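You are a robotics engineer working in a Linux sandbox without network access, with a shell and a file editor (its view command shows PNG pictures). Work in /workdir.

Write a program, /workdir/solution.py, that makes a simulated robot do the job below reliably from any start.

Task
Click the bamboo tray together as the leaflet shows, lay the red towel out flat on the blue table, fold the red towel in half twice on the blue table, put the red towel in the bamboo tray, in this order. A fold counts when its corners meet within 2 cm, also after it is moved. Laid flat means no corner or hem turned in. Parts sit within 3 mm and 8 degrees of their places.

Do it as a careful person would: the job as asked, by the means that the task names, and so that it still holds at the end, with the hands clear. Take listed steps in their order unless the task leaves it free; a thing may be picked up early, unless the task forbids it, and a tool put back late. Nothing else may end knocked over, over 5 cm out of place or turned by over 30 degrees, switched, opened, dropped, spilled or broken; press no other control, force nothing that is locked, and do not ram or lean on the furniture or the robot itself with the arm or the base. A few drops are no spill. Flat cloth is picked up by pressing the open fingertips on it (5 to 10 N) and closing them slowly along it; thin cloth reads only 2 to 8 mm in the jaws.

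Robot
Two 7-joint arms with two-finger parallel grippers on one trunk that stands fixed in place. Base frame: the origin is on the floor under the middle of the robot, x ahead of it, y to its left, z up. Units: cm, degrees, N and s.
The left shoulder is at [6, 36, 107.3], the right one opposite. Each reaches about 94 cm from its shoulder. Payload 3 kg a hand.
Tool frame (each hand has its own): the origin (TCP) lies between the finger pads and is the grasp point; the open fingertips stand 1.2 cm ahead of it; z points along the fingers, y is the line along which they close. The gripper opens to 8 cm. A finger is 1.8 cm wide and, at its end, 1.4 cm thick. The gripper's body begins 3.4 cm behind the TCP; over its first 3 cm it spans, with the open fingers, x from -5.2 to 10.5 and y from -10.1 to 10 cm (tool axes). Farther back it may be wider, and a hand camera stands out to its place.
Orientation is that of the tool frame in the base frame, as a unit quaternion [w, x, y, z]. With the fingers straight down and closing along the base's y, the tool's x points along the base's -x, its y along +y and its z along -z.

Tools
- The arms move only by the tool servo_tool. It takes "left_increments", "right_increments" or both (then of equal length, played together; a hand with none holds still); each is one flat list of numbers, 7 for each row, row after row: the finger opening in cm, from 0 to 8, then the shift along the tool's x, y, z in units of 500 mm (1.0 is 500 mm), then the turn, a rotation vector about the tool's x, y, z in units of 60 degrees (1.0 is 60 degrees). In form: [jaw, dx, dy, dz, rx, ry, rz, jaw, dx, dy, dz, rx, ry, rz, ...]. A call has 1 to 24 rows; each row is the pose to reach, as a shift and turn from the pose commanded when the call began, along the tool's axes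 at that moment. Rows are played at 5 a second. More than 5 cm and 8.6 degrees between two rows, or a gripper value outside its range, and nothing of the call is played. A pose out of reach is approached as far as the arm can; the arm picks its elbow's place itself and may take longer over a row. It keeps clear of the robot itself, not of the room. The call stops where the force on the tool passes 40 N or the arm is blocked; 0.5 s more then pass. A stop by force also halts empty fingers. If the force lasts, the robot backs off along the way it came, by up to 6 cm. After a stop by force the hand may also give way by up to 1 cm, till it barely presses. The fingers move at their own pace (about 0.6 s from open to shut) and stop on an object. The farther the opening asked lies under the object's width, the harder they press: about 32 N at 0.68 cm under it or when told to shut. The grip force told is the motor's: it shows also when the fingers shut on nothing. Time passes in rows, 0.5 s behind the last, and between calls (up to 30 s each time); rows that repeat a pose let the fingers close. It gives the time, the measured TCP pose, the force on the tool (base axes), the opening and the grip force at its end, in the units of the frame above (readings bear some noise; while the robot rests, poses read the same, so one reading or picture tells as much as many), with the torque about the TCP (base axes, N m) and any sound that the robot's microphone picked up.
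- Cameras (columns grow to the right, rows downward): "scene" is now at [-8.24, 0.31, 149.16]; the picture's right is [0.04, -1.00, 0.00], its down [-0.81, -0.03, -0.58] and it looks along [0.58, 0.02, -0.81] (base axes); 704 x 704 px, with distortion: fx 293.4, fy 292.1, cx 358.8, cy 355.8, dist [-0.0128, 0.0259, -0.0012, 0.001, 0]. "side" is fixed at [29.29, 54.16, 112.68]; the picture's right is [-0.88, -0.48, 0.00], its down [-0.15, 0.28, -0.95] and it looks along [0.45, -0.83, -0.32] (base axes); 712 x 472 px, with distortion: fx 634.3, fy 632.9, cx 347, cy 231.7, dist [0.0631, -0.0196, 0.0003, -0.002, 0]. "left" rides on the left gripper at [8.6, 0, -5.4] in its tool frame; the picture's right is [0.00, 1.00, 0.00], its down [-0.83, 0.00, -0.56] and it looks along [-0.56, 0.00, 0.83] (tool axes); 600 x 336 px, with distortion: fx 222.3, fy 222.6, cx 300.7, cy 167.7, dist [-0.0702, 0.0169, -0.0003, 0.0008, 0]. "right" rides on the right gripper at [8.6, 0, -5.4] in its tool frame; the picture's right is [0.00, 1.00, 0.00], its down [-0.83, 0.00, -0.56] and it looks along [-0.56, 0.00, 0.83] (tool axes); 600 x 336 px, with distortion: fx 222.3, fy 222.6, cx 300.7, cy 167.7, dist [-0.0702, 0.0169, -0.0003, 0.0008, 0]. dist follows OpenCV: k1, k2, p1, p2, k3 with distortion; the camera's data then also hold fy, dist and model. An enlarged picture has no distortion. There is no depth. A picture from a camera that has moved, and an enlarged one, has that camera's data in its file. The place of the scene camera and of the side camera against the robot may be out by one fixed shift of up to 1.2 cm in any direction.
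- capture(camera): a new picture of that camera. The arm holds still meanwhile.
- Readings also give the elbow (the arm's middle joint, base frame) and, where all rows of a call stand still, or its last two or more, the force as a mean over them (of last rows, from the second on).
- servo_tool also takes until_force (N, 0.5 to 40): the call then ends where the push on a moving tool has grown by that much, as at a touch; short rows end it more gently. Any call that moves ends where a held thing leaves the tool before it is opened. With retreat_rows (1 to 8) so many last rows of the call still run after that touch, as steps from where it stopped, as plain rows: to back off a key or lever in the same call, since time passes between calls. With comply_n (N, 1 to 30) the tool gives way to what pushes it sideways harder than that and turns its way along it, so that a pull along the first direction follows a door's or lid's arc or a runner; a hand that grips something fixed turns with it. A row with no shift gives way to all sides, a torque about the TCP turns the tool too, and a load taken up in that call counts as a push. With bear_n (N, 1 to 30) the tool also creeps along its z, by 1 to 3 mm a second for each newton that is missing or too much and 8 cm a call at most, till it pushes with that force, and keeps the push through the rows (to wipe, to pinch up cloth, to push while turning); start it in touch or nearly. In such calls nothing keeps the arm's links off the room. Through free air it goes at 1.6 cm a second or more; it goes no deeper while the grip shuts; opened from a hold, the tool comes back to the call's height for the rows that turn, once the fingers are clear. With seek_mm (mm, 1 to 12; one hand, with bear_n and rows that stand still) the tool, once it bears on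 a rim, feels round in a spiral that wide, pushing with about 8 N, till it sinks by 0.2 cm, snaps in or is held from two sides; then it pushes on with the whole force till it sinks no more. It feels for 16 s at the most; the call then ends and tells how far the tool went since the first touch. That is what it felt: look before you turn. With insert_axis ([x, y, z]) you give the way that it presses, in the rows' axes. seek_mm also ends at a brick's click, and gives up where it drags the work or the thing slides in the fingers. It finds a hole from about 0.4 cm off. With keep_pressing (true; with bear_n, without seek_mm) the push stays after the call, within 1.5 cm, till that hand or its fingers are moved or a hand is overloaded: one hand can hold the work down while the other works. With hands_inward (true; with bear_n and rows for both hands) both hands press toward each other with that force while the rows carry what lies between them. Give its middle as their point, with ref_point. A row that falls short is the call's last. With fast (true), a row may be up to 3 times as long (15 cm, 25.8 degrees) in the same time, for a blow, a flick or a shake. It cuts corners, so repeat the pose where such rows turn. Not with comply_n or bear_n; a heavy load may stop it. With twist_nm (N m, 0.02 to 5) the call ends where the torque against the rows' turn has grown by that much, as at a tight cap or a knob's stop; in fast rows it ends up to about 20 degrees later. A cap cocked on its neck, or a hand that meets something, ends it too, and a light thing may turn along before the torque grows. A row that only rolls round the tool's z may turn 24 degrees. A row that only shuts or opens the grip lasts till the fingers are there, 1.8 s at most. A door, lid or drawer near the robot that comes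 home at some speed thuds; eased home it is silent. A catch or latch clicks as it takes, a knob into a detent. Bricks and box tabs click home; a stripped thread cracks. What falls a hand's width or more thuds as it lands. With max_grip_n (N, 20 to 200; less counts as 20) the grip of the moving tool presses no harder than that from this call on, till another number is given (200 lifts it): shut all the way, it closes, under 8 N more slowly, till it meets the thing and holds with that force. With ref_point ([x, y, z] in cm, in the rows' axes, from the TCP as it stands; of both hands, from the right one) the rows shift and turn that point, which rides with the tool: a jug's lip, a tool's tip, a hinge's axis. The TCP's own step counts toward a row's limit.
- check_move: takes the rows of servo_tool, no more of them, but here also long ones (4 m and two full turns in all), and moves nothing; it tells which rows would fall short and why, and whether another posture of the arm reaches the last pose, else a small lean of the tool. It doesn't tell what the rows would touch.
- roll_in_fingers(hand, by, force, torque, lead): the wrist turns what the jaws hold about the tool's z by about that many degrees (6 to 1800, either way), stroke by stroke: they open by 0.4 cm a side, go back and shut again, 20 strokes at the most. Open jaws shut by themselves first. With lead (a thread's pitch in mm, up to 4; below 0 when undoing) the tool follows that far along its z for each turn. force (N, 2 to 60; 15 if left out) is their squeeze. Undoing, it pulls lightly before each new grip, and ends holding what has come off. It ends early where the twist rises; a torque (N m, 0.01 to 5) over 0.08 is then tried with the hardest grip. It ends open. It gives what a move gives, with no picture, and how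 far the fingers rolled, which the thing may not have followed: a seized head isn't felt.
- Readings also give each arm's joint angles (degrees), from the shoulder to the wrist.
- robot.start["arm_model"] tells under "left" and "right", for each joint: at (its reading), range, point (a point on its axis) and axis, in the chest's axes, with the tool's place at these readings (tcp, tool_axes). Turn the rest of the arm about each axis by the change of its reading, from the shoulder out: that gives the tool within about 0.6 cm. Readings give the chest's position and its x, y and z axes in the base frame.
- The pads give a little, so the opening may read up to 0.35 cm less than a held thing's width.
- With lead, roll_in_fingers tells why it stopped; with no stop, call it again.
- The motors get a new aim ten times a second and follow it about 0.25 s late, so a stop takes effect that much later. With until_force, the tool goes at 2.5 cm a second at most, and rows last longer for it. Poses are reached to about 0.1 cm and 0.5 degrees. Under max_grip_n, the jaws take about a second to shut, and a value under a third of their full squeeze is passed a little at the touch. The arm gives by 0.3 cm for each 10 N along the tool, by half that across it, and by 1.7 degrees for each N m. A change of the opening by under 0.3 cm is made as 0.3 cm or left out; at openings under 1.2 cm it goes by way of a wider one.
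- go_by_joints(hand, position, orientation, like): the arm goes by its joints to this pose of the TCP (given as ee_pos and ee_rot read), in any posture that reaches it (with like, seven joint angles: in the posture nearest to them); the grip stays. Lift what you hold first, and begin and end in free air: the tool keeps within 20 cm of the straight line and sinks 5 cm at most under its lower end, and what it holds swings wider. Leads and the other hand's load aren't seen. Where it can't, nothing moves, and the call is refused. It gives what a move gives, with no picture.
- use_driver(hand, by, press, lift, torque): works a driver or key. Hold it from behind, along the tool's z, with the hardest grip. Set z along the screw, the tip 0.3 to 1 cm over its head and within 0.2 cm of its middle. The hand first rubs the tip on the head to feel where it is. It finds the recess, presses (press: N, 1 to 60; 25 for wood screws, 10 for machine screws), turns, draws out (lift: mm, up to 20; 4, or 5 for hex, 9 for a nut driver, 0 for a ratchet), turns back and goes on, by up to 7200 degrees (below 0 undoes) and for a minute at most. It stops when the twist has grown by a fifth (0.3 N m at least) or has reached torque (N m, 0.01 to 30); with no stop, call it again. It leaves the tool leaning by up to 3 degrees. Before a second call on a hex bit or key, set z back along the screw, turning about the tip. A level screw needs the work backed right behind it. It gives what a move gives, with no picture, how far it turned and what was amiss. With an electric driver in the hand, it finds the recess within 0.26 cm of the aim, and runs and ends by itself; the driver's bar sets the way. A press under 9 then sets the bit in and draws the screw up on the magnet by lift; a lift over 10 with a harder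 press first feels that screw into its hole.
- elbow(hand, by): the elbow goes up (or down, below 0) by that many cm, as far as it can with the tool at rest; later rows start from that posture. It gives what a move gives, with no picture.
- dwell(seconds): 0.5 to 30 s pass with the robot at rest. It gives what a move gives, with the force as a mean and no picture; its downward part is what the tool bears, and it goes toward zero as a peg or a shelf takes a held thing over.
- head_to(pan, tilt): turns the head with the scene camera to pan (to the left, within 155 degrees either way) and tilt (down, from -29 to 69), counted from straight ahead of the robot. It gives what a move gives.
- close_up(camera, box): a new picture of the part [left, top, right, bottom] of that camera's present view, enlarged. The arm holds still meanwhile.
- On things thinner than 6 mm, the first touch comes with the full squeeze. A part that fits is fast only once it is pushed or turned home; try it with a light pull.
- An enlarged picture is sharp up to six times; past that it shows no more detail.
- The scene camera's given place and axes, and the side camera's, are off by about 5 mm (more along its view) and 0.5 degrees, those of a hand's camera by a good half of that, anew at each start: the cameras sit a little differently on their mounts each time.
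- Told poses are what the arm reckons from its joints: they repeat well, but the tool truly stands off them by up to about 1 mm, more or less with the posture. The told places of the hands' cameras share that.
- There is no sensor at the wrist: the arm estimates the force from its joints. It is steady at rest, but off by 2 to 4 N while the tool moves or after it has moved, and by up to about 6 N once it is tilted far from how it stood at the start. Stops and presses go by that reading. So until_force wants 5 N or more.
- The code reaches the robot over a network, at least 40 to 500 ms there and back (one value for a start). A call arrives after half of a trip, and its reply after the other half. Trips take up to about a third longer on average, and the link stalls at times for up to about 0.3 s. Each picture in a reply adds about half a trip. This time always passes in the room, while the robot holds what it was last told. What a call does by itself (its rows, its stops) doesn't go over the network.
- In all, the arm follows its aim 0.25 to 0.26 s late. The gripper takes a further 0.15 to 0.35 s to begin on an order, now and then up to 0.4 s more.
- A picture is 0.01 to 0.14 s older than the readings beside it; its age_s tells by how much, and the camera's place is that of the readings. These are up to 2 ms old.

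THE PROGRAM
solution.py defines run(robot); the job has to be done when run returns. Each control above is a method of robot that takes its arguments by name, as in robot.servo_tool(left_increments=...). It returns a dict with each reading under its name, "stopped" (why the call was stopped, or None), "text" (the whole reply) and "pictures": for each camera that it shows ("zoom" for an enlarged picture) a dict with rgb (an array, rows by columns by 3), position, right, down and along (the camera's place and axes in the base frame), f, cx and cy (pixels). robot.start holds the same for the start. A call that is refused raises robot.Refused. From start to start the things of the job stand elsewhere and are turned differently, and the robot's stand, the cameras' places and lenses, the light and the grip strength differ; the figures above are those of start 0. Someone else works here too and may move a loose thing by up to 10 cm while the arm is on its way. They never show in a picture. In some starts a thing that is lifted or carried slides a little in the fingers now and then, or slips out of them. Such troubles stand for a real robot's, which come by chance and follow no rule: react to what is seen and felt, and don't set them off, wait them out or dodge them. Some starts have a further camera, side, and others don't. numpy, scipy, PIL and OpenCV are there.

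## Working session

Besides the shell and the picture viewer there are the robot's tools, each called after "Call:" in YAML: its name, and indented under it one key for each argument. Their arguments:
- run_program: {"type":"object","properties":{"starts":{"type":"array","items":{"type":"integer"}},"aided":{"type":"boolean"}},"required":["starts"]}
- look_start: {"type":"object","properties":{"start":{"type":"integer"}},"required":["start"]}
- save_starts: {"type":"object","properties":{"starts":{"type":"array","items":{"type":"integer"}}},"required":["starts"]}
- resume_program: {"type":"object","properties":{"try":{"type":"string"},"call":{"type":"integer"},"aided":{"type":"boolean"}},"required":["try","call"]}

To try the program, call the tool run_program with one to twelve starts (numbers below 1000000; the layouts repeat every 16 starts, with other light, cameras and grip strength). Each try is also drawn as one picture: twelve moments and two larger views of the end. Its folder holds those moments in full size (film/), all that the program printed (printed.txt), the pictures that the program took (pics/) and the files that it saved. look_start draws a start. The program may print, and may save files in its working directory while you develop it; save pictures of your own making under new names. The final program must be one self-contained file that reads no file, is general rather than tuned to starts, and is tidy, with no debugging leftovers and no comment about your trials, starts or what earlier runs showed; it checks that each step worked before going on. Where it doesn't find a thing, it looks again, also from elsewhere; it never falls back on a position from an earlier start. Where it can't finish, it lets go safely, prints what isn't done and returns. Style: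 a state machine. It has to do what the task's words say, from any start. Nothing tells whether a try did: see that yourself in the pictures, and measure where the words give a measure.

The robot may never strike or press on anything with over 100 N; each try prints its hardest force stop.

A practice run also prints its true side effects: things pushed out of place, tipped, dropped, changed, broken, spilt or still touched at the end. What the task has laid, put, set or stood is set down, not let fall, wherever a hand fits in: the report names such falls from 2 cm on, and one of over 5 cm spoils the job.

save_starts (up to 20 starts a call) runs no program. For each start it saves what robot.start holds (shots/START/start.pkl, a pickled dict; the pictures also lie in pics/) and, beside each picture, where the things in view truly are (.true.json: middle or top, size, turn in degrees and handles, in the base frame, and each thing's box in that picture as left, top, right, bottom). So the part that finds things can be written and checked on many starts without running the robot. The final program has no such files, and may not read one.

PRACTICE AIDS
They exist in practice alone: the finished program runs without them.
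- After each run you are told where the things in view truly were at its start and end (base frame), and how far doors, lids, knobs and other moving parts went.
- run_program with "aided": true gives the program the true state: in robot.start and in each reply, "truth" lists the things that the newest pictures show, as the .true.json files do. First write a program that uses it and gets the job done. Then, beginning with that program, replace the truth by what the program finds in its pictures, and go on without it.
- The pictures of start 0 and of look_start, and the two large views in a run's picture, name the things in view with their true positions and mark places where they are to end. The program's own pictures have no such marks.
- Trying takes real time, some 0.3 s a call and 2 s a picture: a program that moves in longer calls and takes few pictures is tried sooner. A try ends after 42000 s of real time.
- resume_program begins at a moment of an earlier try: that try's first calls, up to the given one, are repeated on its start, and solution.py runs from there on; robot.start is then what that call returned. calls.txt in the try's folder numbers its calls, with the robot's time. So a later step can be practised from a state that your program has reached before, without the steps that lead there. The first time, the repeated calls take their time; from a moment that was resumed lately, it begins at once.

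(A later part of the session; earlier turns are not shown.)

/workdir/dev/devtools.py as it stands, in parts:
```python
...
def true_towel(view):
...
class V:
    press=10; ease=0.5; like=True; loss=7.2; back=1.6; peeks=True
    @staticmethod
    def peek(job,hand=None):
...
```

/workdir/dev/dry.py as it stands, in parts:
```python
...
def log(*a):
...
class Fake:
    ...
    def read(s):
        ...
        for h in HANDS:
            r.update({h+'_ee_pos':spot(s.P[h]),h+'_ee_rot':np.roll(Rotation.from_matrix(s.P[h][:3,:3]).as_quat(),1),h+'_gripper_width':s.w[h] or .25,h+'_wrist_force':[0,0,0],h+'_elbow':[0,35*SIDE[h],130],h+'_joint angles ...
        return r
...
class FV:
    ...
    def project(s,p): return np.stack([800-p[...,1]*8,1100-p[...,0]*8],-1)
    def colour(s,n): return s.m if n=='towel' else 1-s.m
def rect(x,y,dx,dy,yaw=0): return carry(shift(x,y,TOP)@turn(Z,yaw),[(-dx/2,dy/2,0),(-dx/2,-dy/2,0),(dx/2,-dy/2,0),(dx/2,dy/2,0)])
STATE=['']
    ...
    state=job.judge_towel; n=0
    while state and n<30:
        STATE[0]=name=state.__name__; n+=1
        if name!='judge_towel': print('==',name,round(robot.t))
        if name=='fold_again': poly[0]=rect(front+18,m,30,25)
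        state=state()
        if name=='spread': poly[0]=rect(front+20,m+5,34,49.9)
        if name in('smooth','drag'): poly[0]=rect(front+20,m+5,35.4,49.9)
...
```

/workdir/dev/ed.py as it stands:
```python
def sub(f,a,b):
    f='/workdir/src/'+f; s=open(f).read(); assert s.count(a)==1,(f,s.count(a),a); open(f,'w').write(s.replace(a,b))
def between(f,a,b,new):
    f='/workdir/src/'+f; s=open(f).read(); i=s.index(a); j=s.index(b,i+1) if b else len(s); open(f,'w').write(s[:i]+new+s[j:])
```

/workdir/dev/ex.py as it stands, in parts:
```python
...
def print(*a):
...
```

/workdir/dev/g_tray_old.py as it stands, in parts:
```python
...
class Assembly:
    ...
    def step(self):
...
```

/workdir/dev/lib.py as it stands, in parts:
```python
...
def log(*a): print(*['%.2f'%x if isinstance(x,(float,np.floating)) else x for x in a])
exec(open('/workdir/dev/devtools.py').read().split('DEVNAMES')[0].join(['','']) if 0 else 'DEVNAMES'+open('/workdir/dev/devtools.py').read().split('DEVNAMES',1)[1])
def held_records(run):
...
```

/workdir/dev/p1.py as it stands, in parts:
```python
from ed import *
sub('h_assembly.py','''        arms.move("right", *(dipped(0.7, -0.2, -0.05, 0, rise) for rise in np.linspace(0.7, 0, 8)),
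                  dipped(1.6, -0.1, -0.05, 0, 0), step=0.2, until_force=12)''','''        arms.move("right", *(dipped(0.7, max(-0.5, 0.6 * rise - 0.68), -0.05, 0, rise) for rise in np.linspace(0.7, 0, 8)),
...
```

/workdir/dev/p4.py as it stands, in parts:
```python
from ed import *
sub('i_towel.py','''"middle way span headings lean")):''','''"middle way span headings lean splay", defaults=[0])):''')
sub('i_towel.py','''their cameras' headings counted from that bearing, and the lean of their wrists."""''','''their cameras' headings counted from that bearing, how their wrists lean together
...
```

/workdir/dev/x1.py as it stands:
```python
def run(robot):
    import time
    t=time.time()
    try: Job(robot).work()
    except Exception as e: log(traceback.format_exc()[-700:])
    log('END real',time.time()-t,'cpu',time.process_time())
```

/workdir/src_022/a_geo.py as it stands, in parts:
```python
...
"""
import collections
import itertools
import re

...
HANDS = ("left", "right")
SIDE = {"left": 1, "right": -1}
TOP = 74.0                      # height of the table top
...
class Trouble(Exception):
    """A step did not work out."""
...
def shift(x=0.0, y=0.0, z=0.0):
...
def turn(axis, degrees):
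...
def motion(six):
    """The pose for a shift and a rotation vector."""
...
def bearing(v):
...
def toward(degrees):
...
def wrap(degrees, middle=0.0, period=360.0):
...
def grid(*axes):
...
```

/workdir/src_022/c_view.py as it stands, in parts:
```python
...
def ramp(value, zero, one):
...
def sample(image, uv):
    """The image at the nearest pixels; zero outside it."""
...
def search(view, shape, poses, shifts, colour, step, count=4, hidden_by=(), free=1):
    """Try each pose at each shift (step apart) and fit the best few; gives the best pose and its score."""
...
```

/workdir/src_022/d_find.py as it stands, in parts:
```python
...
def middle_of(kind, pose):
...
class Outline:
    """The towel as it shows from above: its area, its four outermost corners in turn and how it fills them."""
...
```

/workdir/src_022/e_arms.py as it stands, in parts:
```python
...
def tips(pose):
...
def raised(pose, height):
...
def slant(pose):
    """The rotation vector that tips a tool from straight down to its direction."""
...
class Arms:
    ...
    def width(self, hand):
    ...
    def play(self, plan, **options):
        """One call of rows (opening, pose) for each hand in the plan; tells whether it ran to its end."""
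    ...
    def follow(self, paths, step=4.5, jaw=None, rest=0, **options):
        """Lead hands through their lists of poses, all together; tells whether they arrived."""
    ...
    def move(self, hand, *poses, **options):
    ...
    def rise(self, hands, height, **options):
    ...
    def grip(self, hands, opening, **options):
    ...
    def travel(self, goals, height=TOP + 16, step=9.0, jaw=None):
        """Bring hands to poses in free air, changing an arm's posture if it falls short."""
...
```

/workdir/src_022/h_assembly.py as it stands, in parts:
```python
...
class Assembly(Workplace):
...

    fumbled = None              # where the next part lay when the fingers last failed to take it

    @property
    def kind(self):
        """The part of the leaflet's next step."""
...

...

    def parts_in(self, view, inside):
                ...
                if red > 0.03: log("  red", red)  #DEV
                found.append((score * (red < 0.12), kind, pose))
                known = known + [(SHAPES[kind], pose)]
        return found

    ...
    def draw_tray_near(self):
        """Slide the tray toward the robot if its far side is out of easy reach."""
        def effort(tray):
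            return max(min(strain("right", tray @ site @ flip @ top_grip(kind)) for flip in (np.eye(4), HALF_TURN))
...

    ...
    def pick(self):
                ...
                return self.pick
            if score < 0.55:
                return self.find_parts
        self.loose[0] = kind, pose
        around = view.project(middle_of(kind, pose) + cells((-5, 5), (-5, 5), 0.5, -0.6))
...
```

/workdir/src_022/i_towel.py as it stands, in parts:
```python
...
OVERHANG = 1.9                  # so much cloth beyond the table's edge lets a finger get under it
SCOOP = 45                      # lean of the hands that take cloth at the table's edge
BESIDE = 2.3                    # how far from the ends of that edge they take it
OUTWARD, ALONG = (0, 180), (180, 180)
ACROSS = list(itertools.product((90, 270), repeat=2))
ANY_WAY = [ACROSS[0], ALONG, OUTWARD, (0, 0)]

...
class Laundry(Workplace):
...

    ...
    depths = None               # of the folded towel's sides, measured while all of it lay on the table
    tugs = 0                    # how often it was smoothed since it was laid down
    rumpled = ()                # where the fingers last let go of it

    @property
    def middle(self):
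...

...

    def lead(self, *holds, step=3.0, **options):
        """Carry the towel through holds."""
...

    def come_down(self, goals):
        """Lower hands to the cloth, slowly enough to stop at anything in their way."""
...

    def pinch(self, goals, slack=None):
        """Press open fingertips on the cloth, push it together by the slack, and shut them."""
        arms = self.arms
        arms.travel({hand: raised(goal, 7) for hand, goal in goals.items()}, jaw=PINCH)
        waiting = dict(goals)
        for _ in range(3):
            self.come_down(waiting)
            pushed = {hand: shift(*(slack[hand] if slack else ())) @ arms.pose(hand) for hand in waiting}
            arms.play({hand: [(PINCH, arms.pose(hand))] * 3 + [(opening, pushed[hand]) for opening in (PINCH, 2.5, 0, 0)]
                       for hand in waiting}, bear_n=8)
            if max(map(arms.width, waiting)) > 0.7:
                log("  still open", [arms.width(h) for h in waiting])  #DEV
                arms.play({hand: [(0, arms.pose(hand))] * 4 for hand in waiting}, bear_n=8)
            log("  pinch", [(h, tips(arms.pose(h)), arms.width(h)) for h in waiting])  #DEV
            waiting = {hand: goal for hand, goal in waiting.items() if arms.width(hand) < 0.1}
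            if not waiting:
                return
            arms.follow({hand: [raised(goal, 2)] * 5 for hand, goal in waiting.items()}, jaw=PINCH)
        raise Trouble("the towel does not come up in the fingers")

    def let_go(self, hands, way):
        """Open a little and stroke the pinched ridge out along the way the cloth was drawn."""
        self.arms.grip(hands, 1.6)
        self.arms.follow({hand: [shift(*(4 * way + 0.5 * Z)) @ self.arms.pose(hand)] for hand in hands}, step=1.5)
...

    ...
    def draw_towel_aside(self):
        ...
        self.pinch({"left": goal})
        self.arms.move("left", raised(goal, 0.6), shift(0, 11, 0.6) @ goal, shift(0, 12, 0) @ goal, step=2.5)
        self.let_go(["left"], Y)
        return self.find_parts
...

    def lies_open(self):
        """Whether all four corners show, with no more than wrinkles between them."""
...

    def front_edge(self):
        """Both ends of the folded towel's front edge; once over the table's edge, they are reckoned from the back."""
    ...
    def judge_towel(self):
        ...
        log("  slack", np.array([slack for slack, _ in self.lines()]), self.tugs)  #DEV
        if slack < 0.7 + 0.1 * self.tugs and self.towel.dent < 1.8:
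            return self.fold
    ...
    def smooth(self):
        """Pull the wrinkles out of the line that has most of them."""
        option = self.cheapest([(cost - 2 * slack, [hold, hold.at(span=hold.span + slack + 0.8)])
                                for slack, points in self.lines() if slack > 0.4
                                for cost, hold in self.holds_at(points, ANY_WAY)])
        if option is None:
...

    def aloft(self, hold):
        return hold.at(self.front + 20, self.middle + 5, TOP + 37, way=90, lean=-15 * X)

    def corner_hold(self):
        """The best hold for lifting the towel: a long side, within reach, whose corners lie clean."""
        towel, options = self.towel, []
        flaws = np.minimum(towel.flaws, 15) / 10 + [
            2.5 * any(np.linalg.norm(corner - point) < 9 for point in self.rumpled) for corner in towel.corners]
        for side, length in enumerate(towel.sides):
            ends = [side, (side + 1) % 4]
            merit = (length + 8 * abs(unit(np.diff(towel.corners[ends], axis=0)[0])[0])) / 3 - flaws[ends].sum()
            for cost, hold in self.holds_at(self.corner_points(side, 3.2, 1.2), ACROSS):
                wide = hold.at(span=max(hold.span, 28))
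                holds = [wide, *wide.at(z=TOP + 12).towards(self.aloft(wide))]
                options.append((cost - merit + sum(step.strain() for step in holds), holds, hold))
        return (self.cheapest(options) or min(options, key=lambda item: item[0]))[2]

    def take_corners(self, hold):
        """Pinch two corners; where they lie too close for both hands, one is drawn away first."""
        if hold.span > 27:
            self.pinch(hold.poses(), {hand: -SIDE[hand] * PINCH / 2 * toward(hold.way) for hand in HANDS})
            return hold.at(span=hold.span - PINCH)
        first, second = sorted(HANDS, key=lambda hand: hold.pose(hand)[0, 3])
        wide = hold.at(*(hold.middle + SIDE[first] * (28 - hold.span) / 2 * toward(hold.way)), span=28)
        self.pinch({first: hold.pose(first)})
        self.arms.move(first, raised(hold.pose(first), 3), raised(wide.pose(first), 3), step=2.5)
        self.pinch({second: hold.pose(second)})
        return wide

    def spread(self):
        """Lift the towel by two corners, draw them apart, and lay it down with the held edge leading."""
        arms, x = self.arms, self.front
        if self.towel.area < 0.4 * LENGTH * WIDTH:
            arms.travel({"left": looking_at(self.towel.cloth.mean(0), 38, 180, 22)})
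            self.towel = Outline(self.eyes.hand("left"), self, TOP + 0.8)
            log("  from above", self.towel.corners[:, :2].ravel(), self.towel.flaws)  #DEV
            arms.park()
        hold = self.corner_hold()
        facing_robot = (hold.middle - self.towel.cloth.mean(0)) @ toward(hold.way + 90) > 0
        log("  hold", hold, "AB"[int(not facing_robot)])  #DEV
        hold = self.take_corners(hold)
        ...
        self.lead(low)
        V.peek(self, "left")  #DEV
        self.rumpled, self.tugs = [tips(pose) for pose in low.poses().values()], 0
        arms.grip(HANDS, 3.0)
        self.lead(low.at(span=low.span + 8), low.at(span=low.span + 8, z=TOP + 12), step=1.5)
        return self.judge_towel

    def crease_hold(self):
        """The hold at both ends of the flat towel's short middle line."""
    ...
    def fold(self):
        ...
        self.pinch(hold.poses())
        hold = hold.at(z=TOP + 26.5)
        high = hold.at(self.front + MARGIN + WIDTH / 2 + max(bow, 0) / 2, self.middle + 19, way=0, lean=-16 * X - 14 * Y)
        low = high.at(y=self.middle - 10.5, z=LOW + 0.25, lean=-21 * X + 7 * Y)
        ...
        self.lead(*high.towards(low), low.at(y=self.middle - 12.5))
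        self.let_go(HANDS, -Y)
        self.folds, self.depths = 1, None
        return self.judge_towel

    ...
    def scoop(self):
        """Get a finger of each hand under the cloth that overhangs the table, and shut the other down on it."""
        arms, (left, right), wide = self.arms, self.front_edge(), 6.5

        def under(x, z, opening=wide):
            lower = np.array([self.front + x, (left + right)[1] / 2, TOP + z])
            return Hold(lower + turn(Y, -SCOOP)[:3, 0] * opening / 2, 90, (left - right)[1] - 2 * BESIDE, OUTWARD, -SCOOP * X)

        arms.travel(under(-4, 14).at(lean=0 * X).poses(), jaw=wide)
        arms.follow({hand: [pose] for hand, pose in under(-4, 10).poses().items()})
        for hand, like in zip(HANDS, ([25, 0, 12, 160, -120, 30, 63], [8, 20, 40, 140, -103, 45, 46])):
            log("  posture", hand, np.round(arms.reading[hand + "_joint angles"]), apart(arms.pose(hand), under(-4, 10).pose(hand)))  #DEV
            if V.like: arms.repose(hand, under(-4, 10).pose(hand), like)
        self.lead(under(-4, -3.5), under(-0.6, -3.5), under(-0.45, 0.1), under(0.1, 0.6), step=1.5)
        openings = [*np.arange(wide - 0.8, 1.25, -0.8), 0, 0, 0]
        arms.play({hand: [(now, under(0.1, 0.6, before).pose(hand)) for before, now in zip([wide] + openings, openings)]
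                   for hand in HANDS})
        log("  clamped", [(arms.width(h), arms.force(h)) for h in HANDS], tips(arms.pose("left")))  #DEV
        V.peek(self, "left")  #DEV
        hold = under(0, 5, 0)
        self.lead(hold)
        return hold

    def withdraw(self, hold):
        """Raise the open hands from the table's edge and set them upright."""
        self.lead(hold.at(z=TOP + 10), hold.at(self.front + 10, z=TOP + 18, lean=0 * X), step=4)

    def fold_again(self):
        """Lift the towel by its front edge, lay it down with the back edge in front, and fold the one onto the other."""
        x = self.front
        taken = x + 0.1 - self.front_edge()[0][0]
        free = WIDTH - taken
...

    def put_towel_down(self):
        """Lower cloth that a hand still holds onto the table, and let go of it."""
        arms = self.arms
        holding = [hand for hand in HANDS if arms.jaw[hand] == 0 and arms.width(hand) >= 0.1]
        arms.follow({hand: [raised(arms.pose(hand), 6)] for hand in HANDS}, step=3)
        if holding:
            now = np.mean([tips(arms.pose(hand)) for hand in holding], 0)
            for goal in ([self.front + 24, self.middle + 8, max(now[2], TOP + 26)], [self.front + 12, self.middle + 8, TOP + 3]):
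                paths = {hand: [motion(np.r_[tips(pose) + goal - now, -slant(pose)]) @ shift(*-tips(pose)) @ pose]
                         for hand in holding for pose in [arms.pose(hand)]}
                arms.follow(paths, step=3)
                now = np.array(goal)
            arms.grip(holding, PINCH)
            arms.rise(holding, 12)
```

Call:
run_program:
  starts: [1]

```text
start 1: the program ran to its end; ended at 34 s after 149 calls; force stops 0; side effects: none; picture: runs/023_start1/film.png
truly, at the start (base frame, cm): bamboo tray middle [58.2, -40.5, 75.7], turned 73.0 degrees; back board middle [66.3, -9.3, 76.7], turned -92.0 degrees; name block middle [56.6, -13.0, 76.1], turned -89.0 degrees; black side rail middle [74.2, -6.9, 74.8], turned 10.0 degrees; black side rail middle [40.4, -14.1, 75.7], turned -119.0 degrees; red towel middle [53.7, 18.4, 74.1], its own corners [[31.8, -3.6, 74.1], [66.9, -8.9, 74.1], [75.3, 39.5, 74.1], [40.2, 45.7, 74.1]], 100% lying open; blue table top [66.5, -5.0, 74.0], turned -90.0 degrees; bamboo tray top [58.2, -40.5, 74.6], turned 73.0 degrees
truly, at the end (base frame, cm): bamboo tray middle [58.2, -40.5, 75.7], turned 73.0 degrees; back board middle [66.3, -9.3, 76.7], turned -92.0 degrees; name block middle [56.6, -13.0, 76.1], turned -89.0 degrees; black side rail middle [74.2, -6.9, 74.8], turned 10.0 degrees; black side rail middle [40.4, -14.1, 75.7], turned -119.0 degrees; red towel middle [53.7, 18.4, 74.1], its own corners [[31.8, -3.6, 74.1], [66.9, -8.9, 74.1], [75.3, 39.5, 74.1], [40.2, 45.7, 74.1]], 100% lying open; blue table top [66.5, -5.0, 74.0], turned -90.0 degrees; bamboo tray top [58.2, -40.5, 74.6], turned 73.0 degrees
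```

```bash
cd /workdir; cut -c8-200 runs/023_start1/log.txt | grep -v "^ *!" | sed 's/robots body/B/g; s/left/L/g; s/right/R/g' | head -76
```

```text
1 45 0 0 [[(L, 3, 4, B; 3.6), (R, 3, 4, B; 3.5)], [(L, 3, B; 2.2), (R, 3, B; 2.1)]]
1 45 12 0 [[(L, 3, 4, B; 3.7), (R, 3, 4, B; 3.7)], [(L, 3, B; 2.2), (R, 3, B; 2.2)]]
1 45 20 0 [[(L, 3, 4, B; 3.7), (R, 3, 4, B; 3.7)], [(L, 3, B; 2.2), (R, 3, B; 2.2)]]
1 45 0 15 [[(L, 3, B; 3.5), (R, 3, B; 3.5)], [(L, 3, B; 2.0), (R, 3, B; 2.0)]]
1 45 0 30 [[(L, 3, B; 2.4), (R, 3, B; 2.4)], [(L, 3, B; 0.8), (R, 3, B; 0.8)]]
1 45 10 20 [[(L, 3, 4, B; 2.7), (R, 3, B; 2.7)], [(L, 3, B; 1.2), (R, 3, B; 1.2)]]
1 41 0 0 [[(L, 3, B; 2.8), (R, 3, B; 2.8)], [(L, 3, B; 1.4), (R, 3, B; 1.3)]]
1 41 12 0 [[(L, 3, B; 2.8), (R, 3, B; 2.8)], [(L, 3, B; 1.4), (R, 3, B; 1.4)]]
1 41 20 0 [[(L, 3, B; 2.8), (R, 3, B; 2.8)], [(L, 3, B; 1.4), (R, 3, B; 1.4)]]
1 41 0 15 [[(L, 3, B; 2.7), (R, 3, B; 2.7)], [(L, 3, B; 1.2), (R, 3, B; 1.2)]]
1 41 0 30 [[(L, 3, B; 1.5), (R, 3, B; 1.5)], ok]
1 41 10 20 [[(L, 3, 5, B; 1.8), (R, 3, B; 1.9)], [(L, 4, joint 5 at its end (1 is at the shoulder); 1.5)]]
1 37 0 0 [[(L, 3, B; 2.0), (R, 3, B; 2.0)], [(L, 3, B; 0.5), (R, 3, B; 0.5)]]
1 37 12 0 [[(L, 3, B; 2.0), (R, 3, B; 2.0)], [(L, 3, B; 0.5), (R, 3, B; 0.5)]]
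1 37 20 0 [[(L, 3, B; 2.0), (R, 3, B; 2.0)], [(L, 3, B; 0.5), (R, 3, B; 0.5)]]
1 37 0 15 [[(L, 3, B; 1.9), (R, 3, B; 1.9)], ok]
1 37 0 30 [[(L, 3, B; 0.4), (R, 3, B; 0.5)], ok]
1 37 10 20 [[(L, 3, B; 0.8), (R, 3, B; 0.8)], ok]
1 33 0 0 [[(L, 3, B; 1.2), (R, 3, B; 1.2)], ok]
1 33 12 0 [[(L, 3, B; 1.2), (R, 3, B; 1.2)], ok]
1 33 20 0 [[(L, 3, B; 1.2), (R, 3, B; 1.2)], ok]
1 33 0 15 [[(L, 3, B; 0.9), (R, 3, B; 0.9)], ok]
1 33 0 30 [ok, ok]
1 33 10 20 [ok, ok]
-3 45 0 0 [[(L, 3, 4, B; 3.7), (R, 3, 4, B; 3.7)], [(L, 3, B; 2.2), (R, 3, B; 2.2)]]
-3 45 12 0 [[(L, 3, 4, B; 3.7), (R, 3, 4, B; 3.7)], [(L, 3, B; 2.2), (R, 3, B; 2.2)]]
-3 45 20 0 [[(L, 3, 4, B; 3.7), (R, 3, 4, B; 3.7)], [(L, 3, B; 2.2), (R, 3, B; 2.2)]]
-3 45 0 15 [[(L, 3, B; 3.5), (R, 3, B; 3.5)], [(L, 3, B; 2.0), (R, 3, B; 2.0)]]
-3 45 0 30 [[(L, 3, B; 2.4), (R, 3, B; 2.4)], [(L, 3, B; 0.8), (R, 3, B; 0.8)]]
-3 45 10 20 [[(L, 3, B; 2.7), (R, 3, 4, 5, B; 2.7)], [(L, 3, B; 1.2), (R, 3, 4, 5, B; 1.2)]]
-3 41 0 0 [[(L, 3, B; 2.8), (R, 3, B; 2.8)], [(L, 3, B; 1.4), (R, 3, B; 1.3)]]
-3 41 12 0 [[(L, 3, B; 2.8), (R, 3, B; 2.8)], [(L, 3, B; 1.4), (R, 3, B; 1.4)]]
-3 41 20 0 [[(L, 3, B; 2.8), (R, 3, B; 2.8)], [(L, 3, B; 1.4), (R, 3, B; 1.4)]]
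-3 41 0 15 [[(L, 3, B; 2.7), (R, 3, B; 2.7)], [(L, 3, B; 1.2), (R, 3, B; 1.2)]]
-3 41 0 30 [[(L, 3, B; 1.5), (R, 3, B; 1.5)], ok]
-3 41 10 20 [[(L, 3, B; 1.8), (R, 3, 4, B; 1.9)], [(R, 3, 4, joint 5 at its end (1 is at the shoulder); 0.9)]]
-3 37 0 0 [[(L, 3, B; 2.0), (R, 3, B; 2.0)], [(L, 3, B; 0.5), (R, 3, B; 0.5)]]
-3 37 12 0 [[(L, 3, B; 2.0), (R, 3, B; 2.0)], [(L, 3, B; 0.5), (R, 3, B; 0.5)]]
-3 37 20 0 [[(L, 3, B; 2.2), (R, 3, 4, B; 2.0)], [(L, 3, B; 0.5), (R, 3, 4, B; 0.5)]]
-3 37 0 15 [[(L, 3, B; 1.9), (R, 3, B; 1.9)], ok]
-3 37 0 30 [[(L, 3, B; 0.4), (R, 3, B; 0.5)], ok]
-3 37 10 20 [[(L, 3, B; 0.8), (R, 3, 4, B; 0.8)], ok]
-3 33 0 0 [[(L, 3, B; 1.2), (R, 3, B; 1.2)], ok]
-3 33 12 0 [[(L, 3, B; 1.2), (R, 3, B; 1.2)], ok]
-3 33 20 0 [[(L, 3, B; 1.2), (R, 3, 4, B; 1.2)], ok]
-3 33 0 15 [[(L, 3, B; 0.9), (R, 3, B; 0.9)], ok]
-3 33 0 30 [ok, ok]
-3 33 10 20 [[(R, 2, 3, 4, 5, joint 5 at its end (1 is at the shoulder); 3.4)], [(R, 2, 3, 4, 5, joint 5 at its end (1 is at the shoulder); 4.2)]]
6 45 0 0 [[(L, 1, 3, 4, B; 1.7), (R, 3, 4, B; 3.5)], [(L, 1, 3, B; 1.2), (R, 3, B; 2.1)]]
6 45 12 0 [[(L, 1, 3, 4, B; 0.9), (R, 3, 4, B; 3.7)], [(L, 1, 3, B; 0.4), (R, 3, B; 2.2)]]
6 45 20 0 [[(L, 1, 2, 3, 4, 5, B; 1.4), (R, 3, 4, B; 3.7)], [(L, 1, 2, 3, 5, joint 4 at its end (1 is at the shoulder); 0.9), (R, 3, B; 2.2)]]
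6 45 0 15 [[(L, 3, B; 3.5), (R, 3, B; 3.5)], [(L, 3, B; 2.0), (R, 3, B; 2.0)]]
6 45 0 30 [[(L, 3, 4, 5, B; 2.4), (R, 3, B; 2.4)], [(L, 3, 4, 5, B; 0.8), (R, 3, B; 0.8)]]
6 45 10 20 [[(L, 1, 2, 3, 4, 5, joint 4, 5 at its end (1 is at the shoulder); 0.3), (R, 3, B; 2.7)], [(L, 2, 3, 4, 5, joint 4, 5 at its end (1 is at the shoulder); 4.7), (ri
6 41 0 0 [[(L, 1, 3, B; 1.0), (R, 3, B; 2.8)], [(L, 3, B; 1.3), (R, 3, B; 1.3)]]
6 41 12 0 [[(L, 3, B; 2.8), (R, 3, B; 2.8)], [(L, 3, B; 1.4), (R, 3, B; 1.3)]]
6 41 20 0 [[(L, 3, 4, 5, B; 2.9), (R, 3, B; 2.8)], [(L, 3, 4, 5, B; 1.4), (R, 3, B; 1.4)]]
6 41 0 15 [[(L, 3, B; 2.7), (R, 3, B; 2.7)], [(L, 3, B; 1.2), (R, 3, B; 1.0)]]
6 41 0 30 [[(L, 3, 4, B; 1.5), (R, 3, B; 1.5)], [(L, 4, joint 5 at its end (1 is at the shoulder); 1.9)]]
6 41 10 20 [[(L, 2, 3, 4, 5, B; 4.1), (R, 3, B; 1.8)], [(L, 2, 3, 4, 5, B; 4.5)]]
6 37 0 0 [[(L, 3, B; 2.0), (R, 3, B; 2.0)], [(L, 3, B; 0.5), (R, 3, B; 0.5)]]
6 37 12 0 [[(L, 3, B; 2.0), (R, 3, B; 2.0)], [(L, 3, B; 0.5), (R, 3, B; 0.5)]]
6 37 20 0 [[(L, 2, 3, 4, 5, joint 4, 5 at its end (1 is at the shoulder); 2.1), (R, 3, B; 2.0)], [(L, 2, 3, 4, 5, joint 4, 5 at its end (1 is at the shoulder); 2.9), (R,
6 37 0 15 [[(L, 3, B; 1.9), (R, 3, B; 1.9)], ok]
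6 37 0 30 [[(L, 3, B; 0.4), (R, 3, B; 0.5)], ok]
6 37 10 20 [[(L, 2, 3, 4, 5, B; 4.1), (R, 3, B; 0.8)], [(L, 2, 3, 4, 5, B; 4.4)]]
6 33 0 0 [[(L, 3, B; 1.2), (R, 3, B; 1.2)], ok]
6 33 12 0 [[(L, 3, B; 1.2), (R, 3, B; 1.2)], ok]
6 33 20 0 [[(L, 2, 3, 4, 5, B; 3.7), (R, 3, B; 1.2)], [(L, 2, 3, 4, 5, B; 4.1)]]
6 33 0 15 [[(L, 3, B; 0.9), (R, 3, B; 0.9)], ok]
6 33 0 30 [ok, ok]
6 33 10 20 [[(L, 2, 3, 4, 5, B; 4.1)], [(L, 2, 3, 4, 5, B; 4.2)]]
L hand would fall short: row 2, 3, 4, 5 (row 2: the arm would meet the robot's body; short by 4.2 cm and 0.0 degrees; another posture of the arm reaches the last pose)
```

```bash
cd /workdir/dev; python3 - <<'E'
from ed import *
T='i_towel.py'
between(T,'    tugs = 0 ','\n    @property','''    tugs = 0                    # how often it was smoothed since it was laid down
    trailing = None             # the side of its outline that trailed when it was laid down
    rounds = 0                  # how often in a row it was lifted by such a side
''')
between(T,'    def lead(self','    def come_down','''    def holds_cloth(self, hand):
        return self.arms.jaw[hand] == 0 and self.arms.width(hand) >= 0.1

    def as_held(self, hold):
        """A hold with the places that the fingertips have now."""
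        left, right = (tips(self.arms.pose(hand)) for hand in HANDS)
        return hold.at(*(left + right) / 2, way=wrap(bearing(left - right), hold.way), span=np.linalg.norm(left - right))

    def lead(self, *holds, step=3.0, **options):
        """Carry the towel through holds; a wad that gives in the fingers is no slip while they still hold cloth."""
        paths = {hand: [hold.pose(hand) for hold in holds] for hand in HANDS}
        try:
            arrived = self.arms.follow(paths, step, **options)
        except Trouble:
            log("  gave", [self.arms.width(h) for h in HANDS])  #DEV
            arrived = all(map(self.holds_cloth, HANDS)) and self.arms.follow(paths, step, **options)
        if any(self.arms.jaw[hand] == 0 and not self.holds_cloth(hand) for hand in HANDS):
            raise Trouble("the towel has slipped out of the fingers")
        if not arrived and "until_force" not in options:
            raise Trouble("the hands do not get through with the towel")

''')
between(T,'    def pinch(self','    def let_go','''    def pinch(self, goals, slack=None):
        """Press open fingertips on the cloth, push it together by the slack, and shut them."""
        arms, centre = self.arms, self.towel.cloth.mean(0)
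        arms.travel({hand: raised(goal, 7) for hand, goal in goals.items()}, jaw=PINCH)
        for force, least in ((8, 0.15), (10, 0.15), (10, 0.1)):
            self.come_down(goals)
            pushed = {hand: shift(*(slack[hand] if slack else ())) @ arms.pose(hand) for hand in goals}
            arms.play({hand: [(PINCH, arms.pose(hand))] * 3 + [(opening, pushed[hand]) for opening in (PINCH, 2.5, 0, 0)]
                       for hand in goals}, bear_n=force)
            if max(map(arms.width, goals)) > 0.7:
                log("  still open", [arms.width(h) for h in goals])  #DEV
                arms.play({hand: [(0, arms.pose(hand))] * 4 for hand in goals}, bear_n=force)
            log("  pinch", [(h, tips(arms.pose(h)), arms.width(h)) for h in goals])  #DEV
            goals = {hand: shift(*1.7 * toward(bearing(centre - tips(goal)))) @ goal
                     for hand, goal in goals.items() if arms.width(hand) < least}
            if not goals:
                return
            arms.grip(goals, PINCH)
            arms.follow({hand: [raised(goal, 2)] for hand, goal in goals.items()})
        raise Trouble("the towel does not come up in the fingers")

''')
sub(T,'self.arms.grip(hands, 1.6)','self.arms.grip(hands, V.wipe)')
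between(T,'    def lies_open','    def front_edge','''    def worst_corner(self):
        return self.towel.flaws[self.bare(self.towel.corners, 1.5)].max(initial=0)

    def lies_open(self):
        """Whether all four corners show, with no more than wrinkles between them."""
        towel = self.towel
        sides = np.roll(towel.sides, towel.first) - [LENGTH, WIDTH] * 2
        return np.all((sides < 2.5) & (sides > -6)) and self.worst_corner() < 9.5 and towel.area > 0.9 * LENGTH * WIDTH

    def lies_folded(self):
        """Whether the outline is that of the folds made so far."""
        size, sides = np.array([LENGTH / 2, WIDTH / self.folds]), self.towel.sides.reshape(2, 2).max(0)
        return np.all(np.abs(sides - size) < 3.3) and 0.8 < self.towel.area / size.prod() < 1.25

''')
between(T,'        if slack < 0.7 + 0.1','    def effort','''        if slack < 0.7 + 0.1 * self.tugs and self.towel.dent < 1.8 and self.worst_corner() < 6.5:
            return self.fold
        return self.smooth if self.tugs < 4 else self.spread

''')
sub(T,'''        option = self.cheapest([(cost - 2 * slack, [hold, hold.at(span=hold.span + slack + 0.8)])
                                for slack, points in self.lines() if slack > 0.4
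''','''        most = max(slack for slack, _ in self.lines())
        option = self.cheapest([(cost - 2 * slack, [hold, hold.at(span=hold.span + slack + 0.8)])
                                for slack, points in self.lines() if slack > max(0.4, most / 2)
''')
between(T,'    def aloft','    def crease_hold','''    def aloft(self, hold):
        return hold.at(self.front + 20, self.middle + 5, TOP + 39, way=90, lean=-15 * X)

    def wanted_sides(self):
        """Corners that have trailed are true ones; where lifting by them leads no further, a side across them is next."""
        if self.trailing is None:
            return [FAR] if self.towel.area > 0.8 * LENGTH * WIDTH else [LEFT, RIGHT]
        if self.rounds == 0 or self.rounds < 3 and self.towel.sides[self.trailing] > 42:
            return [self.trailing]
        return [LEFT, RIGHT]

    def corner_hold(self):
        """The best hold for lifting the towel and its side: a wanted one, long, within reach and with clean corners."""
        towel, options = self.towel, []
        for side, length in enumerate(towel.sides):
            flaws = np.minimum(towel.flaws[[side, (side + 1) % 4]], 15).sum()
            merit = 7 * (side in self.wanted_sides()) + length / 4 - flaws / V.flaws
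            for cost, hold in self.holds_at(self.corner_points(side, 3.2, 1.2), ACROSS):
                wide = hold.at(span=max(hold.span, 28))
                holds = [wide, *wide.at(z=TOP + 12).towards(self.aloft(wide))]
                narrow = hold.span < 23 and towel.area > 0.4 * LENGTH * WIDTH
                options.append((cost - merit + 6 * narrow + sum(step.strain() for step in holds), holds, hold, side))
        return (self.cheapest(options) or min(options, key=lambda item: item[0]))[2:]

    def take_corners(self, hold):
        """Pinch two corners; where they lie too close for both hands, one is drawn away first."""
        if hold.span > 27:
            self.pinch(hold.poses(), {hand: -SIDE[hand] * PINCH / 2 * toward(hold.way) for hand in HANDS})
            return self.as_held(hold)
        first, second = sorted(HANDS, key=lambda hand: hold.pose(hand)[0, 3])
        wide = hold.at(*(hold.middle + SIDE[first] * (28 - hold.span) / 2 * toward(hold.way)), span=28)
        self.pinch({first: hold.pose(first)})
        with contextlib.suppress(Trouble):
            self.arms.rise([first], 3, step=1.5)
        self.arms.move(first, raised(wide.pose(first), 3), step=2.5)
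        self.pinch({second: hold.pose(second)})
        return self.as_held(hold)

    def hem_height(self, hold):
        """How high above the table the lifted towel ends."""
        x, y, _ = hold.middle
        view = self.eyes.scene((x - 6, x + 50), (y - 34, y + 34))
        points = grid([x], np.arange(y - 26, y + 26, 0.5), np.arange(TOP, TOP + 26, 0.5))
        red = points[sample(view.colour("towel"), view.project(points)) > 0.5]
        log("  hem", view.n, np.sort(red[:, 2])[30:31] - TOP, *true_towel(view))  #DEV
        return np.sort(red[:, 2])[30] - TOP if len(red) > 30 else 26

    def lay_toward_robot(self, high):
        """Let the hem touch down at the back while the hands are already on their way to the front."""
        x = min(self.front + 42, 82)
        far = high.at(x, z=TOP + 52, lean=-55 * X)
        self.lead(far, rest=5)
        touch = far.at(z=far.middle[2] - self.hem_height(far) + 1, lean=-45 * X)
        low = high.at(self.front + 4.5, z=LOW + 0.6, lean=0 * X)
        self.lead(touch, touch.at(x - 19, z=touch.middle[2] - 13, lean=-22 * X), low, step=2.5)
        return low

    def lay_over_edge(self, high):
        """Hang the towel in front of the table and draw it up over the edge, which combs it flat."""
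        x = self.front
        near = high.at(x - 5, lean=0 * X)
        low = high.at(x + 36.5, z=LOW + 0.9, lean=-18 * X)
        self.lead(near, rest=4)
        self.lead(near.at(z=TOP + 26), near.at(x + 8, z=TOP + 20), low.at(x + 30, z=TOP + 8), low, step=2.5)
        return low

    def spread(self):
        """Lift the towel by two corners, draw them apart, and lay it down with the held edge leading."""
        arms = self.arms
        if self.towel.area < 0.4 * LENGTH * WIDTH:
            arms.travel({"left": looking_at(self.towel.cloth.mean(0), 38, 180, 22)})
            self.towel = Outline(self.eyes.hand("left"), self, TOP + 0.8)
            log("  from above", self.towel.corners[:, :2].ravel(), self.towel.flaws)  #DEV
            arms.park()
        hold, side = self.corner_hold()
        log("  hold", hold, "side", side, "wanted", self.wanted_sides(), self.rounds)  #DEV
        last = side == FAR and self.wanted_sides() == [FAR]
        self.rounds, self.trailing, self.tugs = (self.rounds + 1) * (side == self.trailing), None, 0
        hold = self.take_corners(hold)
        hold = hold.at(z=TOP + 12, span=hold.span - 1)
        high = self.aloft(hold)
        self.lead(hold, *hold.towards(high))
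        self.lead(high.at(span=LENGTH - 3), step=0.3, until_force=5)
        high = high.at(span=self.as_held(high).span - 0.5)
        log("  stretched", high.span, arms.width("left"), arms.width("right"), last)  #DEV
        last = last and high.span > 32
        low = self.lay_over_edge(high) if last else self.lay_toward_robot(high)
        low = low.at(z=low.middle[2] - 0.6)
        self.lead(low)
        V.peek(self, "left")  #DEV
        arms.grip(HANDS, 3.0)
        self.lead(low.at(span=low.span + 8), low.at(span=low.span + 8, z=TOP + 12), step=1.5)
        self.trailing = NEAR if last else FAR
        return self.judge_towel

''')
sub(T,'ANY_WAY = [','NEAR, RIGHT, FAR, LEFT = range(4)       # the sides of the towel\'s outline\nANY_WAY = [')
sub('a_geo.py','import collections\n','import collections\nimport contextlib\n')
sub(T,'''        hold = hold.at(z=TOP + 26.5)
''','''        V.peek(self)  #DEV
        hold = self.as_held(hold).at(z=TOP + 26.5)
''')
sub(T,'''        self.let_go(HANDS, -Y)
        self.folds, self.depths = 1, None
''','''        V.peek(self, "left")  #DEV
        self.let_go(HANDS, -Y)
        self.folds, self.depths, self.trailing = 1, None, None
''')
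sub(T,'SCOOP = 45                      # lean of the hands that take cloth at the table\'s edge\nBESIDE = 2.3                    # how far from the ends of that edge they take it','BESIDE = 2.3                    # how far from the ends of that cloth the hands take it')
between(T,'        arms, (left, right), wide =','    def withdraw','''        arms, (left, right), wide = self.arms, self.front_edge(), 6.5
        room = ramp(self.front, 30.5, 35)       # close to the robot's body the hands stand steeper and dip less
        lean = 37 + 8 * room

        def under(x, z, opening=wide):
            lower = np.array([self.front + x, (left + right)[1] / 2, TOP + z])
            return Hold(lower + turn(Y, -lean)[:3, 0] * opening / 2, 90, (left - right)[1] - 2 * BESIDE, OUTWARD, -lean * X)

        arms.travel(under(-4, 14).at(lean=0 * X).poses(), jaw=wide)
        arms.follow({hand: [pose] for hand, pose in under(-4, 10).poses().items()})
        for hand, like in zip(HANDS, ([25, 0, 12, 160, -120, 30, 63], [8, 20, 40, 140, -103, 45, 46])):
            arms.repose(hand, under(-4, 10).pose(hand), like)
        self.lead(under(-4, -1.2 - 2.3 * room), under(-2.5, -2.3 - 1.2 * room), under(-0.6, -2.8 - 0.7 * room),
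                  under(-0.45, 0.1), under(0.1, 0.6), step=1.5)
        openings = [*np.arange(wide - 0.8, 1.25, -0.8), 0, 0, 0]
        arms.play({hand: [(now, under(0.1, 0.6, before).pose(hand)) for before, now in zip([wide] + openings, openings)]
                   for hand in HANDS})
        log("  clamped", [(arms.width(h), arms.force(h)) for h in HANDS], tips(arms.pose("left")))  #DEV
        V.peek(self, "left")  #DEV
        if min(map(arms.width, HANDS)) < 0.12 + 0.11 * self.folds:
            arms.grip(HANDS, 2.0)
            self.lead(under(-3, 3.5, 2.0), step=1.5)
            self.withdraw(under(-3, 3.5, 2.0))
            raise Trouble("not all layers of the towel are in the fingers")
        hold = under(0, 5, 0)
        self.lead(hold)
        return hold

''')
between(T,'    def put_towel_down',None,'''    def put_towel_down(self):
        """Take an empty hand away, lower cloth that is still held onto the table, and let go of it."""
        arms = self.arms
        holding = [hand for hand in HANDS if self.holds_cloth(hand)]
        arms.follow({hand: [raised(arms.pose(hand), 0 if hand in holding else 8)] for hand in HANDS}, step=2)
        if not holding:
            return
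        arms.park([hand for hand in HANDS if hand not in holding])
        now, y = np.mean([tips(arms.pose(hand)) for hand in holding], 0), self.middle + 5 + 8 * sum(map(SIDE.get, holding))

        def upright(*points):
            """Paths that bring the middle of the hands' hold through points."""
            return {hand: [motion(np.r_[(tips(pose) - now) * [1, 1, 0] + point, -slant(pose)]) @ shift(*-tips(pose)) @ pose
                           for point in points] for hand in holding for pose in [arms.pose(hand)]}

        high = now[2] > TOP + 8
        down = upright([self.front + 18, y, TOP + 2] if high else [*now[:2], TOP + 2])
        if high:
            arms.follow(upright([*now[:2], max(now[2], TOP + 26)], [self.front + 24, y, TOP + 42], [self.front + 18, y, TOP + 14]), step=3)
        arms.follow(down, step=1.5, until_force=12)
        arms.grip(holding, PINCH)
        arms.rise(holding, 12)
''')
H='h_assembly.py'
sub(H,"failed to take it\n","failed to take it\n    mirages = ()                # places where a close look showed no part after all\n")
sub(H,'''                found.append((score * (red < 0.12), kind, pose))
''','''                doubt = 0.25 * sum(np.linalg.norm(middle_of(kind, pose) - point) < 3 for point in self.mirages)
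                found.append((score * (red < 0.12) - doubt, kind, pose))
''')
sub(H,'''            if score < 0.55:
''','''            if score < 0.55:
                self.mirages += (middle_of(*self.loose[0]),)
''')
sub(T,'''        self.arms.move("left", raised(goal, 0.6), shift(0, 11, 0.6) @ goal, shift(0, 12, 0) @ goal, step=2.5)
''','''        with contextlib.suppress(Trouble):
            self.arms.move("left", shift(0, 3, 0.6) @ goal, step=1)
        self.arms.move("left", shift(0, 11, 0.6) @ goal, shift(0, 12, 0) @ goal, step=2.5)
''')
s=open('devtools.py').read().replace('press=10; ease=0.5; like=True;','press=10; wipe=1.6; flaws=15;').replace('cap=420','cap=400'); open('devtools.py','w').write(s)
open('x1.py','w').write('''def run(robot):
    import time
    t=time.time(); h=int(np.asarray(robot.start['pictures']['scene']['rgb'],np.int64).sum())
    V.wipe=(1.6,2.6)[h%2]; log('variant',V.wipe)
    try: Job(robot).work()
    except Exception as e: log(traceback.format_exc()[-700:])
    log('END real',time.time()-t,'cpu',time.process_time())
''')
s=open('dry.py').read().replace("if name=='fold_again': poly[0]=rect(front+18","if name=='spread' and job.trailing is None: pass\n        if name=='fold_again': poly[0]=rect(front+18").replace("if name=='spread': poly[0]=rect(front+20,m+5,34,49.9)","if name=='spread': poly[0]=rect(front+20,m+5,34,49.9) if job.trailing==NEAR else rect(front+20,m+5,28,44,8)").replace("while state and n<30","while state and n<30 and STATE[0]!='stow' or n==0").replace("s.w[h] or .25","s.w[h] or .45")
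open('dry.py','w').write(s)
E
grep -n "V\.\(ease\|like\)" ../src/*.py; python3 dry.py q 2>&1 | tail -80 | tr '\n' ' ' | sed 's/#####/\n#####/g' | cut -c1-900
```

```text
##### 30.3 -5 turned A == drag 0 == fold 15    BODY fold left 0.3 [65.3  -9.24 76.06]    BODY fold left 0.3 [ 65.3  -11.24  76.06]    BODY fold left 0.3 [ 65.3  -11.24  76.06]    BODY fold left 0.5 [ 65.3  -12.57  76.23] == draw_to_edge 39 == fold_again 51 == draw_to_edge 85 == stow 97 97 {('fold_again', 'left'): (np.float64(0.7), array([28., 11., 87.]), 42)} 
##### 40.3 5 heap A == spread 0 == spread 57 == smooth 96 == fold 109    BODY fold left 0.3 [75.3  -1.94 76.06]    BODY fold left 0.3 [75.3  -3.94 76.06]    BODY fold left 0.3 [75.3  -3.94 76.06]    BODY fold left 0.5 [75.3  -5.27 76.23] == draw_to_edge 134 == fold_again 146 == draw_to_edge 180 == stow 192 192 {('fold', 'left'): (np.float64(0.4), array([75., -8., 77.]), -32), ('judge_towel', 'left'): (np.float64(0.3), array([75., -8., 96.]), -32), ('fold_again', 'left'): (np.float64(1.5), array([38., 18., 87.]), 61)} 
##### 40.3 -15 heap B == spread 0 == spread 56 == smooth 96 == fold 109    BODY fold left 0.3 [75.3  -1.94 76.06]    BODY fold left 0.3 [75.3  -3.94 76.06]    BODY fold left 0.3 [75.3  -3.94 76.06]    BODY fold left 0.5 [75.3  -5.27 76.23] == draw_to_edge 133 == fold_again 145 == draw_to_edge 179 == stow 191 191 {('fold', 'left'): (np.float64(0.4), array([75., -8., 77.]), -32), ('judge_towel', 'left'): (np.float64(0.3), array([75., -8., 96.]), -32), ('fold_again', 'left'): (np.float64(1.5), array([38., 18., 87.]), 61)} 
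##### 35.3 0 heap B == spread 0 == spread 56 == smooth 96 == fold 108    BODY fold left 0.3 [70.3  -5.59 76.06]    BODY fold left 0.3 [70.3  -7.59 76.06]    BODY fold left 0.3 [70.3  -7.59 76.06]    BODY fold left 0.5 [70.3  -8.92 76.23] == draw_to_edge 133 == fold_again 145 == draw_to_edge 179 == stow 191 191 {('fold_again', 'left'): (np.float64(1.6), array([33., 15., 87.]), 52)} 
##### 45.3 -5 heap B == spread 0 == spread 55 == smooth 95 == fold 107    BODY fold left 0.3 [80.3   1.71 76.06]    BODY fold left 0.3 [80.3  -0.29 76.06]    BODY fold left 0.3 [80.3  -0.29 76.06]    BODY fold left 0.5 [80.3  -1.62 76.23] == draw_to_edge 132 == fold_again 144 == draw_to_edge 179 == stow 192 192 {('spread', 'right'): (np.float64(1.2), array([81., -3., 76.]), -24), ('judge_towel', 'right'): (np.float64(0.5), array([81., -7., 96.]), -21), ('fold', 'left'): (np.float64(1.2), array([80., -4., 77.]), -28), ('judge_towel', 'left'): (np.float64(1.1), array([80., -4., 96.]), -28), ('fold_again', 'left'): (np.float64(0.8), array([43., 22., 87.]), 69)} 
##### 45.3 -5 turned B == drag 0 == fold 15    BODY fold left 0.3 [80.3   1.71 76.06]    BODY fold left 0.3 [80.3  -0.29 76.06]    BODY fold left 0.3 [80.3  -0.29 76.06]    BODY fold left 0.5 [80.3  -1.62 76.23] == draw_to_edge 39 == fold_again 51 == draw_to_edge 86 == stow 99 99 {('fold', 'left'): (np.float64(1.2), array([80., -4., 77.]), -28), ('judge_towel', 'left'): (np.float64(1.1), array([80., -4., 96.]), -28), ('fold_again', 'left'): (np.float64(0.8), array([43., 22., 87.]), 69)} 
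```

```bash
cd /workdir/dev; python3 - <<'E'
from ed import *
sub('i_towel.py','0.12 + 0.11 * self.folds','0.1 + 0.08 * self.folds')
E
cat > sumc.py <<'E'
"""sumc.py run [starts]: one line per cloth step"""
import sys,glob,re
for d in sorted(glob.glob(f'/workdir/runs/{sys.argv[1]}_start*'),key=lambda d:int(d.split('start')[1])%16):
    s=d.split('start')[1]
    if sys.argv[2:] and s not in sys.argv[2:]: continue
    L=open(d+'/log.txt').read(); A,_,C=L.partition('CLOTH begins')
    print('#####',s,'L%d'%(int(s)%16),*re.findall('variant (.*)',A),'asm',A[-9:].strip(),'slips',A.count('slipped'),'troubles',A.count('TROUBLE'),end='\n  ')
    for l in C.split('\n'):
        l=l[7:].strip()
        if l.startswith('towel'): m=re.match(r'towel (\d+) (\S+) \[(.*?)\]',l); print(f'<{m[1]}:{m[2]}',*['%.0f'%float(x) for x in m[3].split()],end='> ')
        elif l.startswith('seen') and 'GAPS' in l: g=[x for x in eval(l.split('GAPS')[1]) if x<8]; print('g%.1f'%max(g),end=' ')
        elif l.startswith('hold'): print('side',re.search(r'side (\d)',l)[1],end=' ')
        elif l.startswith('stretched'): print('span',l.split()[1][:4],end=' ')
        elif l.startswith('hem'): print('hem',l.split('[')[1].split(']')[0],end=' ')
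        elif l.startswith('pinch'): print('p'+'/'.join(re.findall(r'\), ([\d.]+)\)',l)),end=' ')
        elif l.startswith('clamped'): print('c'+'/'.join(re.findall(r'\(([\d.]+), array',l)),end=' ')
        elif l.startswith('=='): n=l.split()[1]; print(('\n  ' if n in('spread','fold','recover') else '')+n.upper(),end=' ')
        elif l.startswith(('TROUBLE','CAPPED','gave','Traceback')): print(l[:70],end=' ')
        elif l.startswith('FINAL'): print('FINAL',l.split('GAPS')[-1][-40:],end=' ')
        elif l.startswith('END'): print('END',l.split()[2][:4],end='')
    print()
E
python3 build.py x1.py
```

```text
(no output)
```

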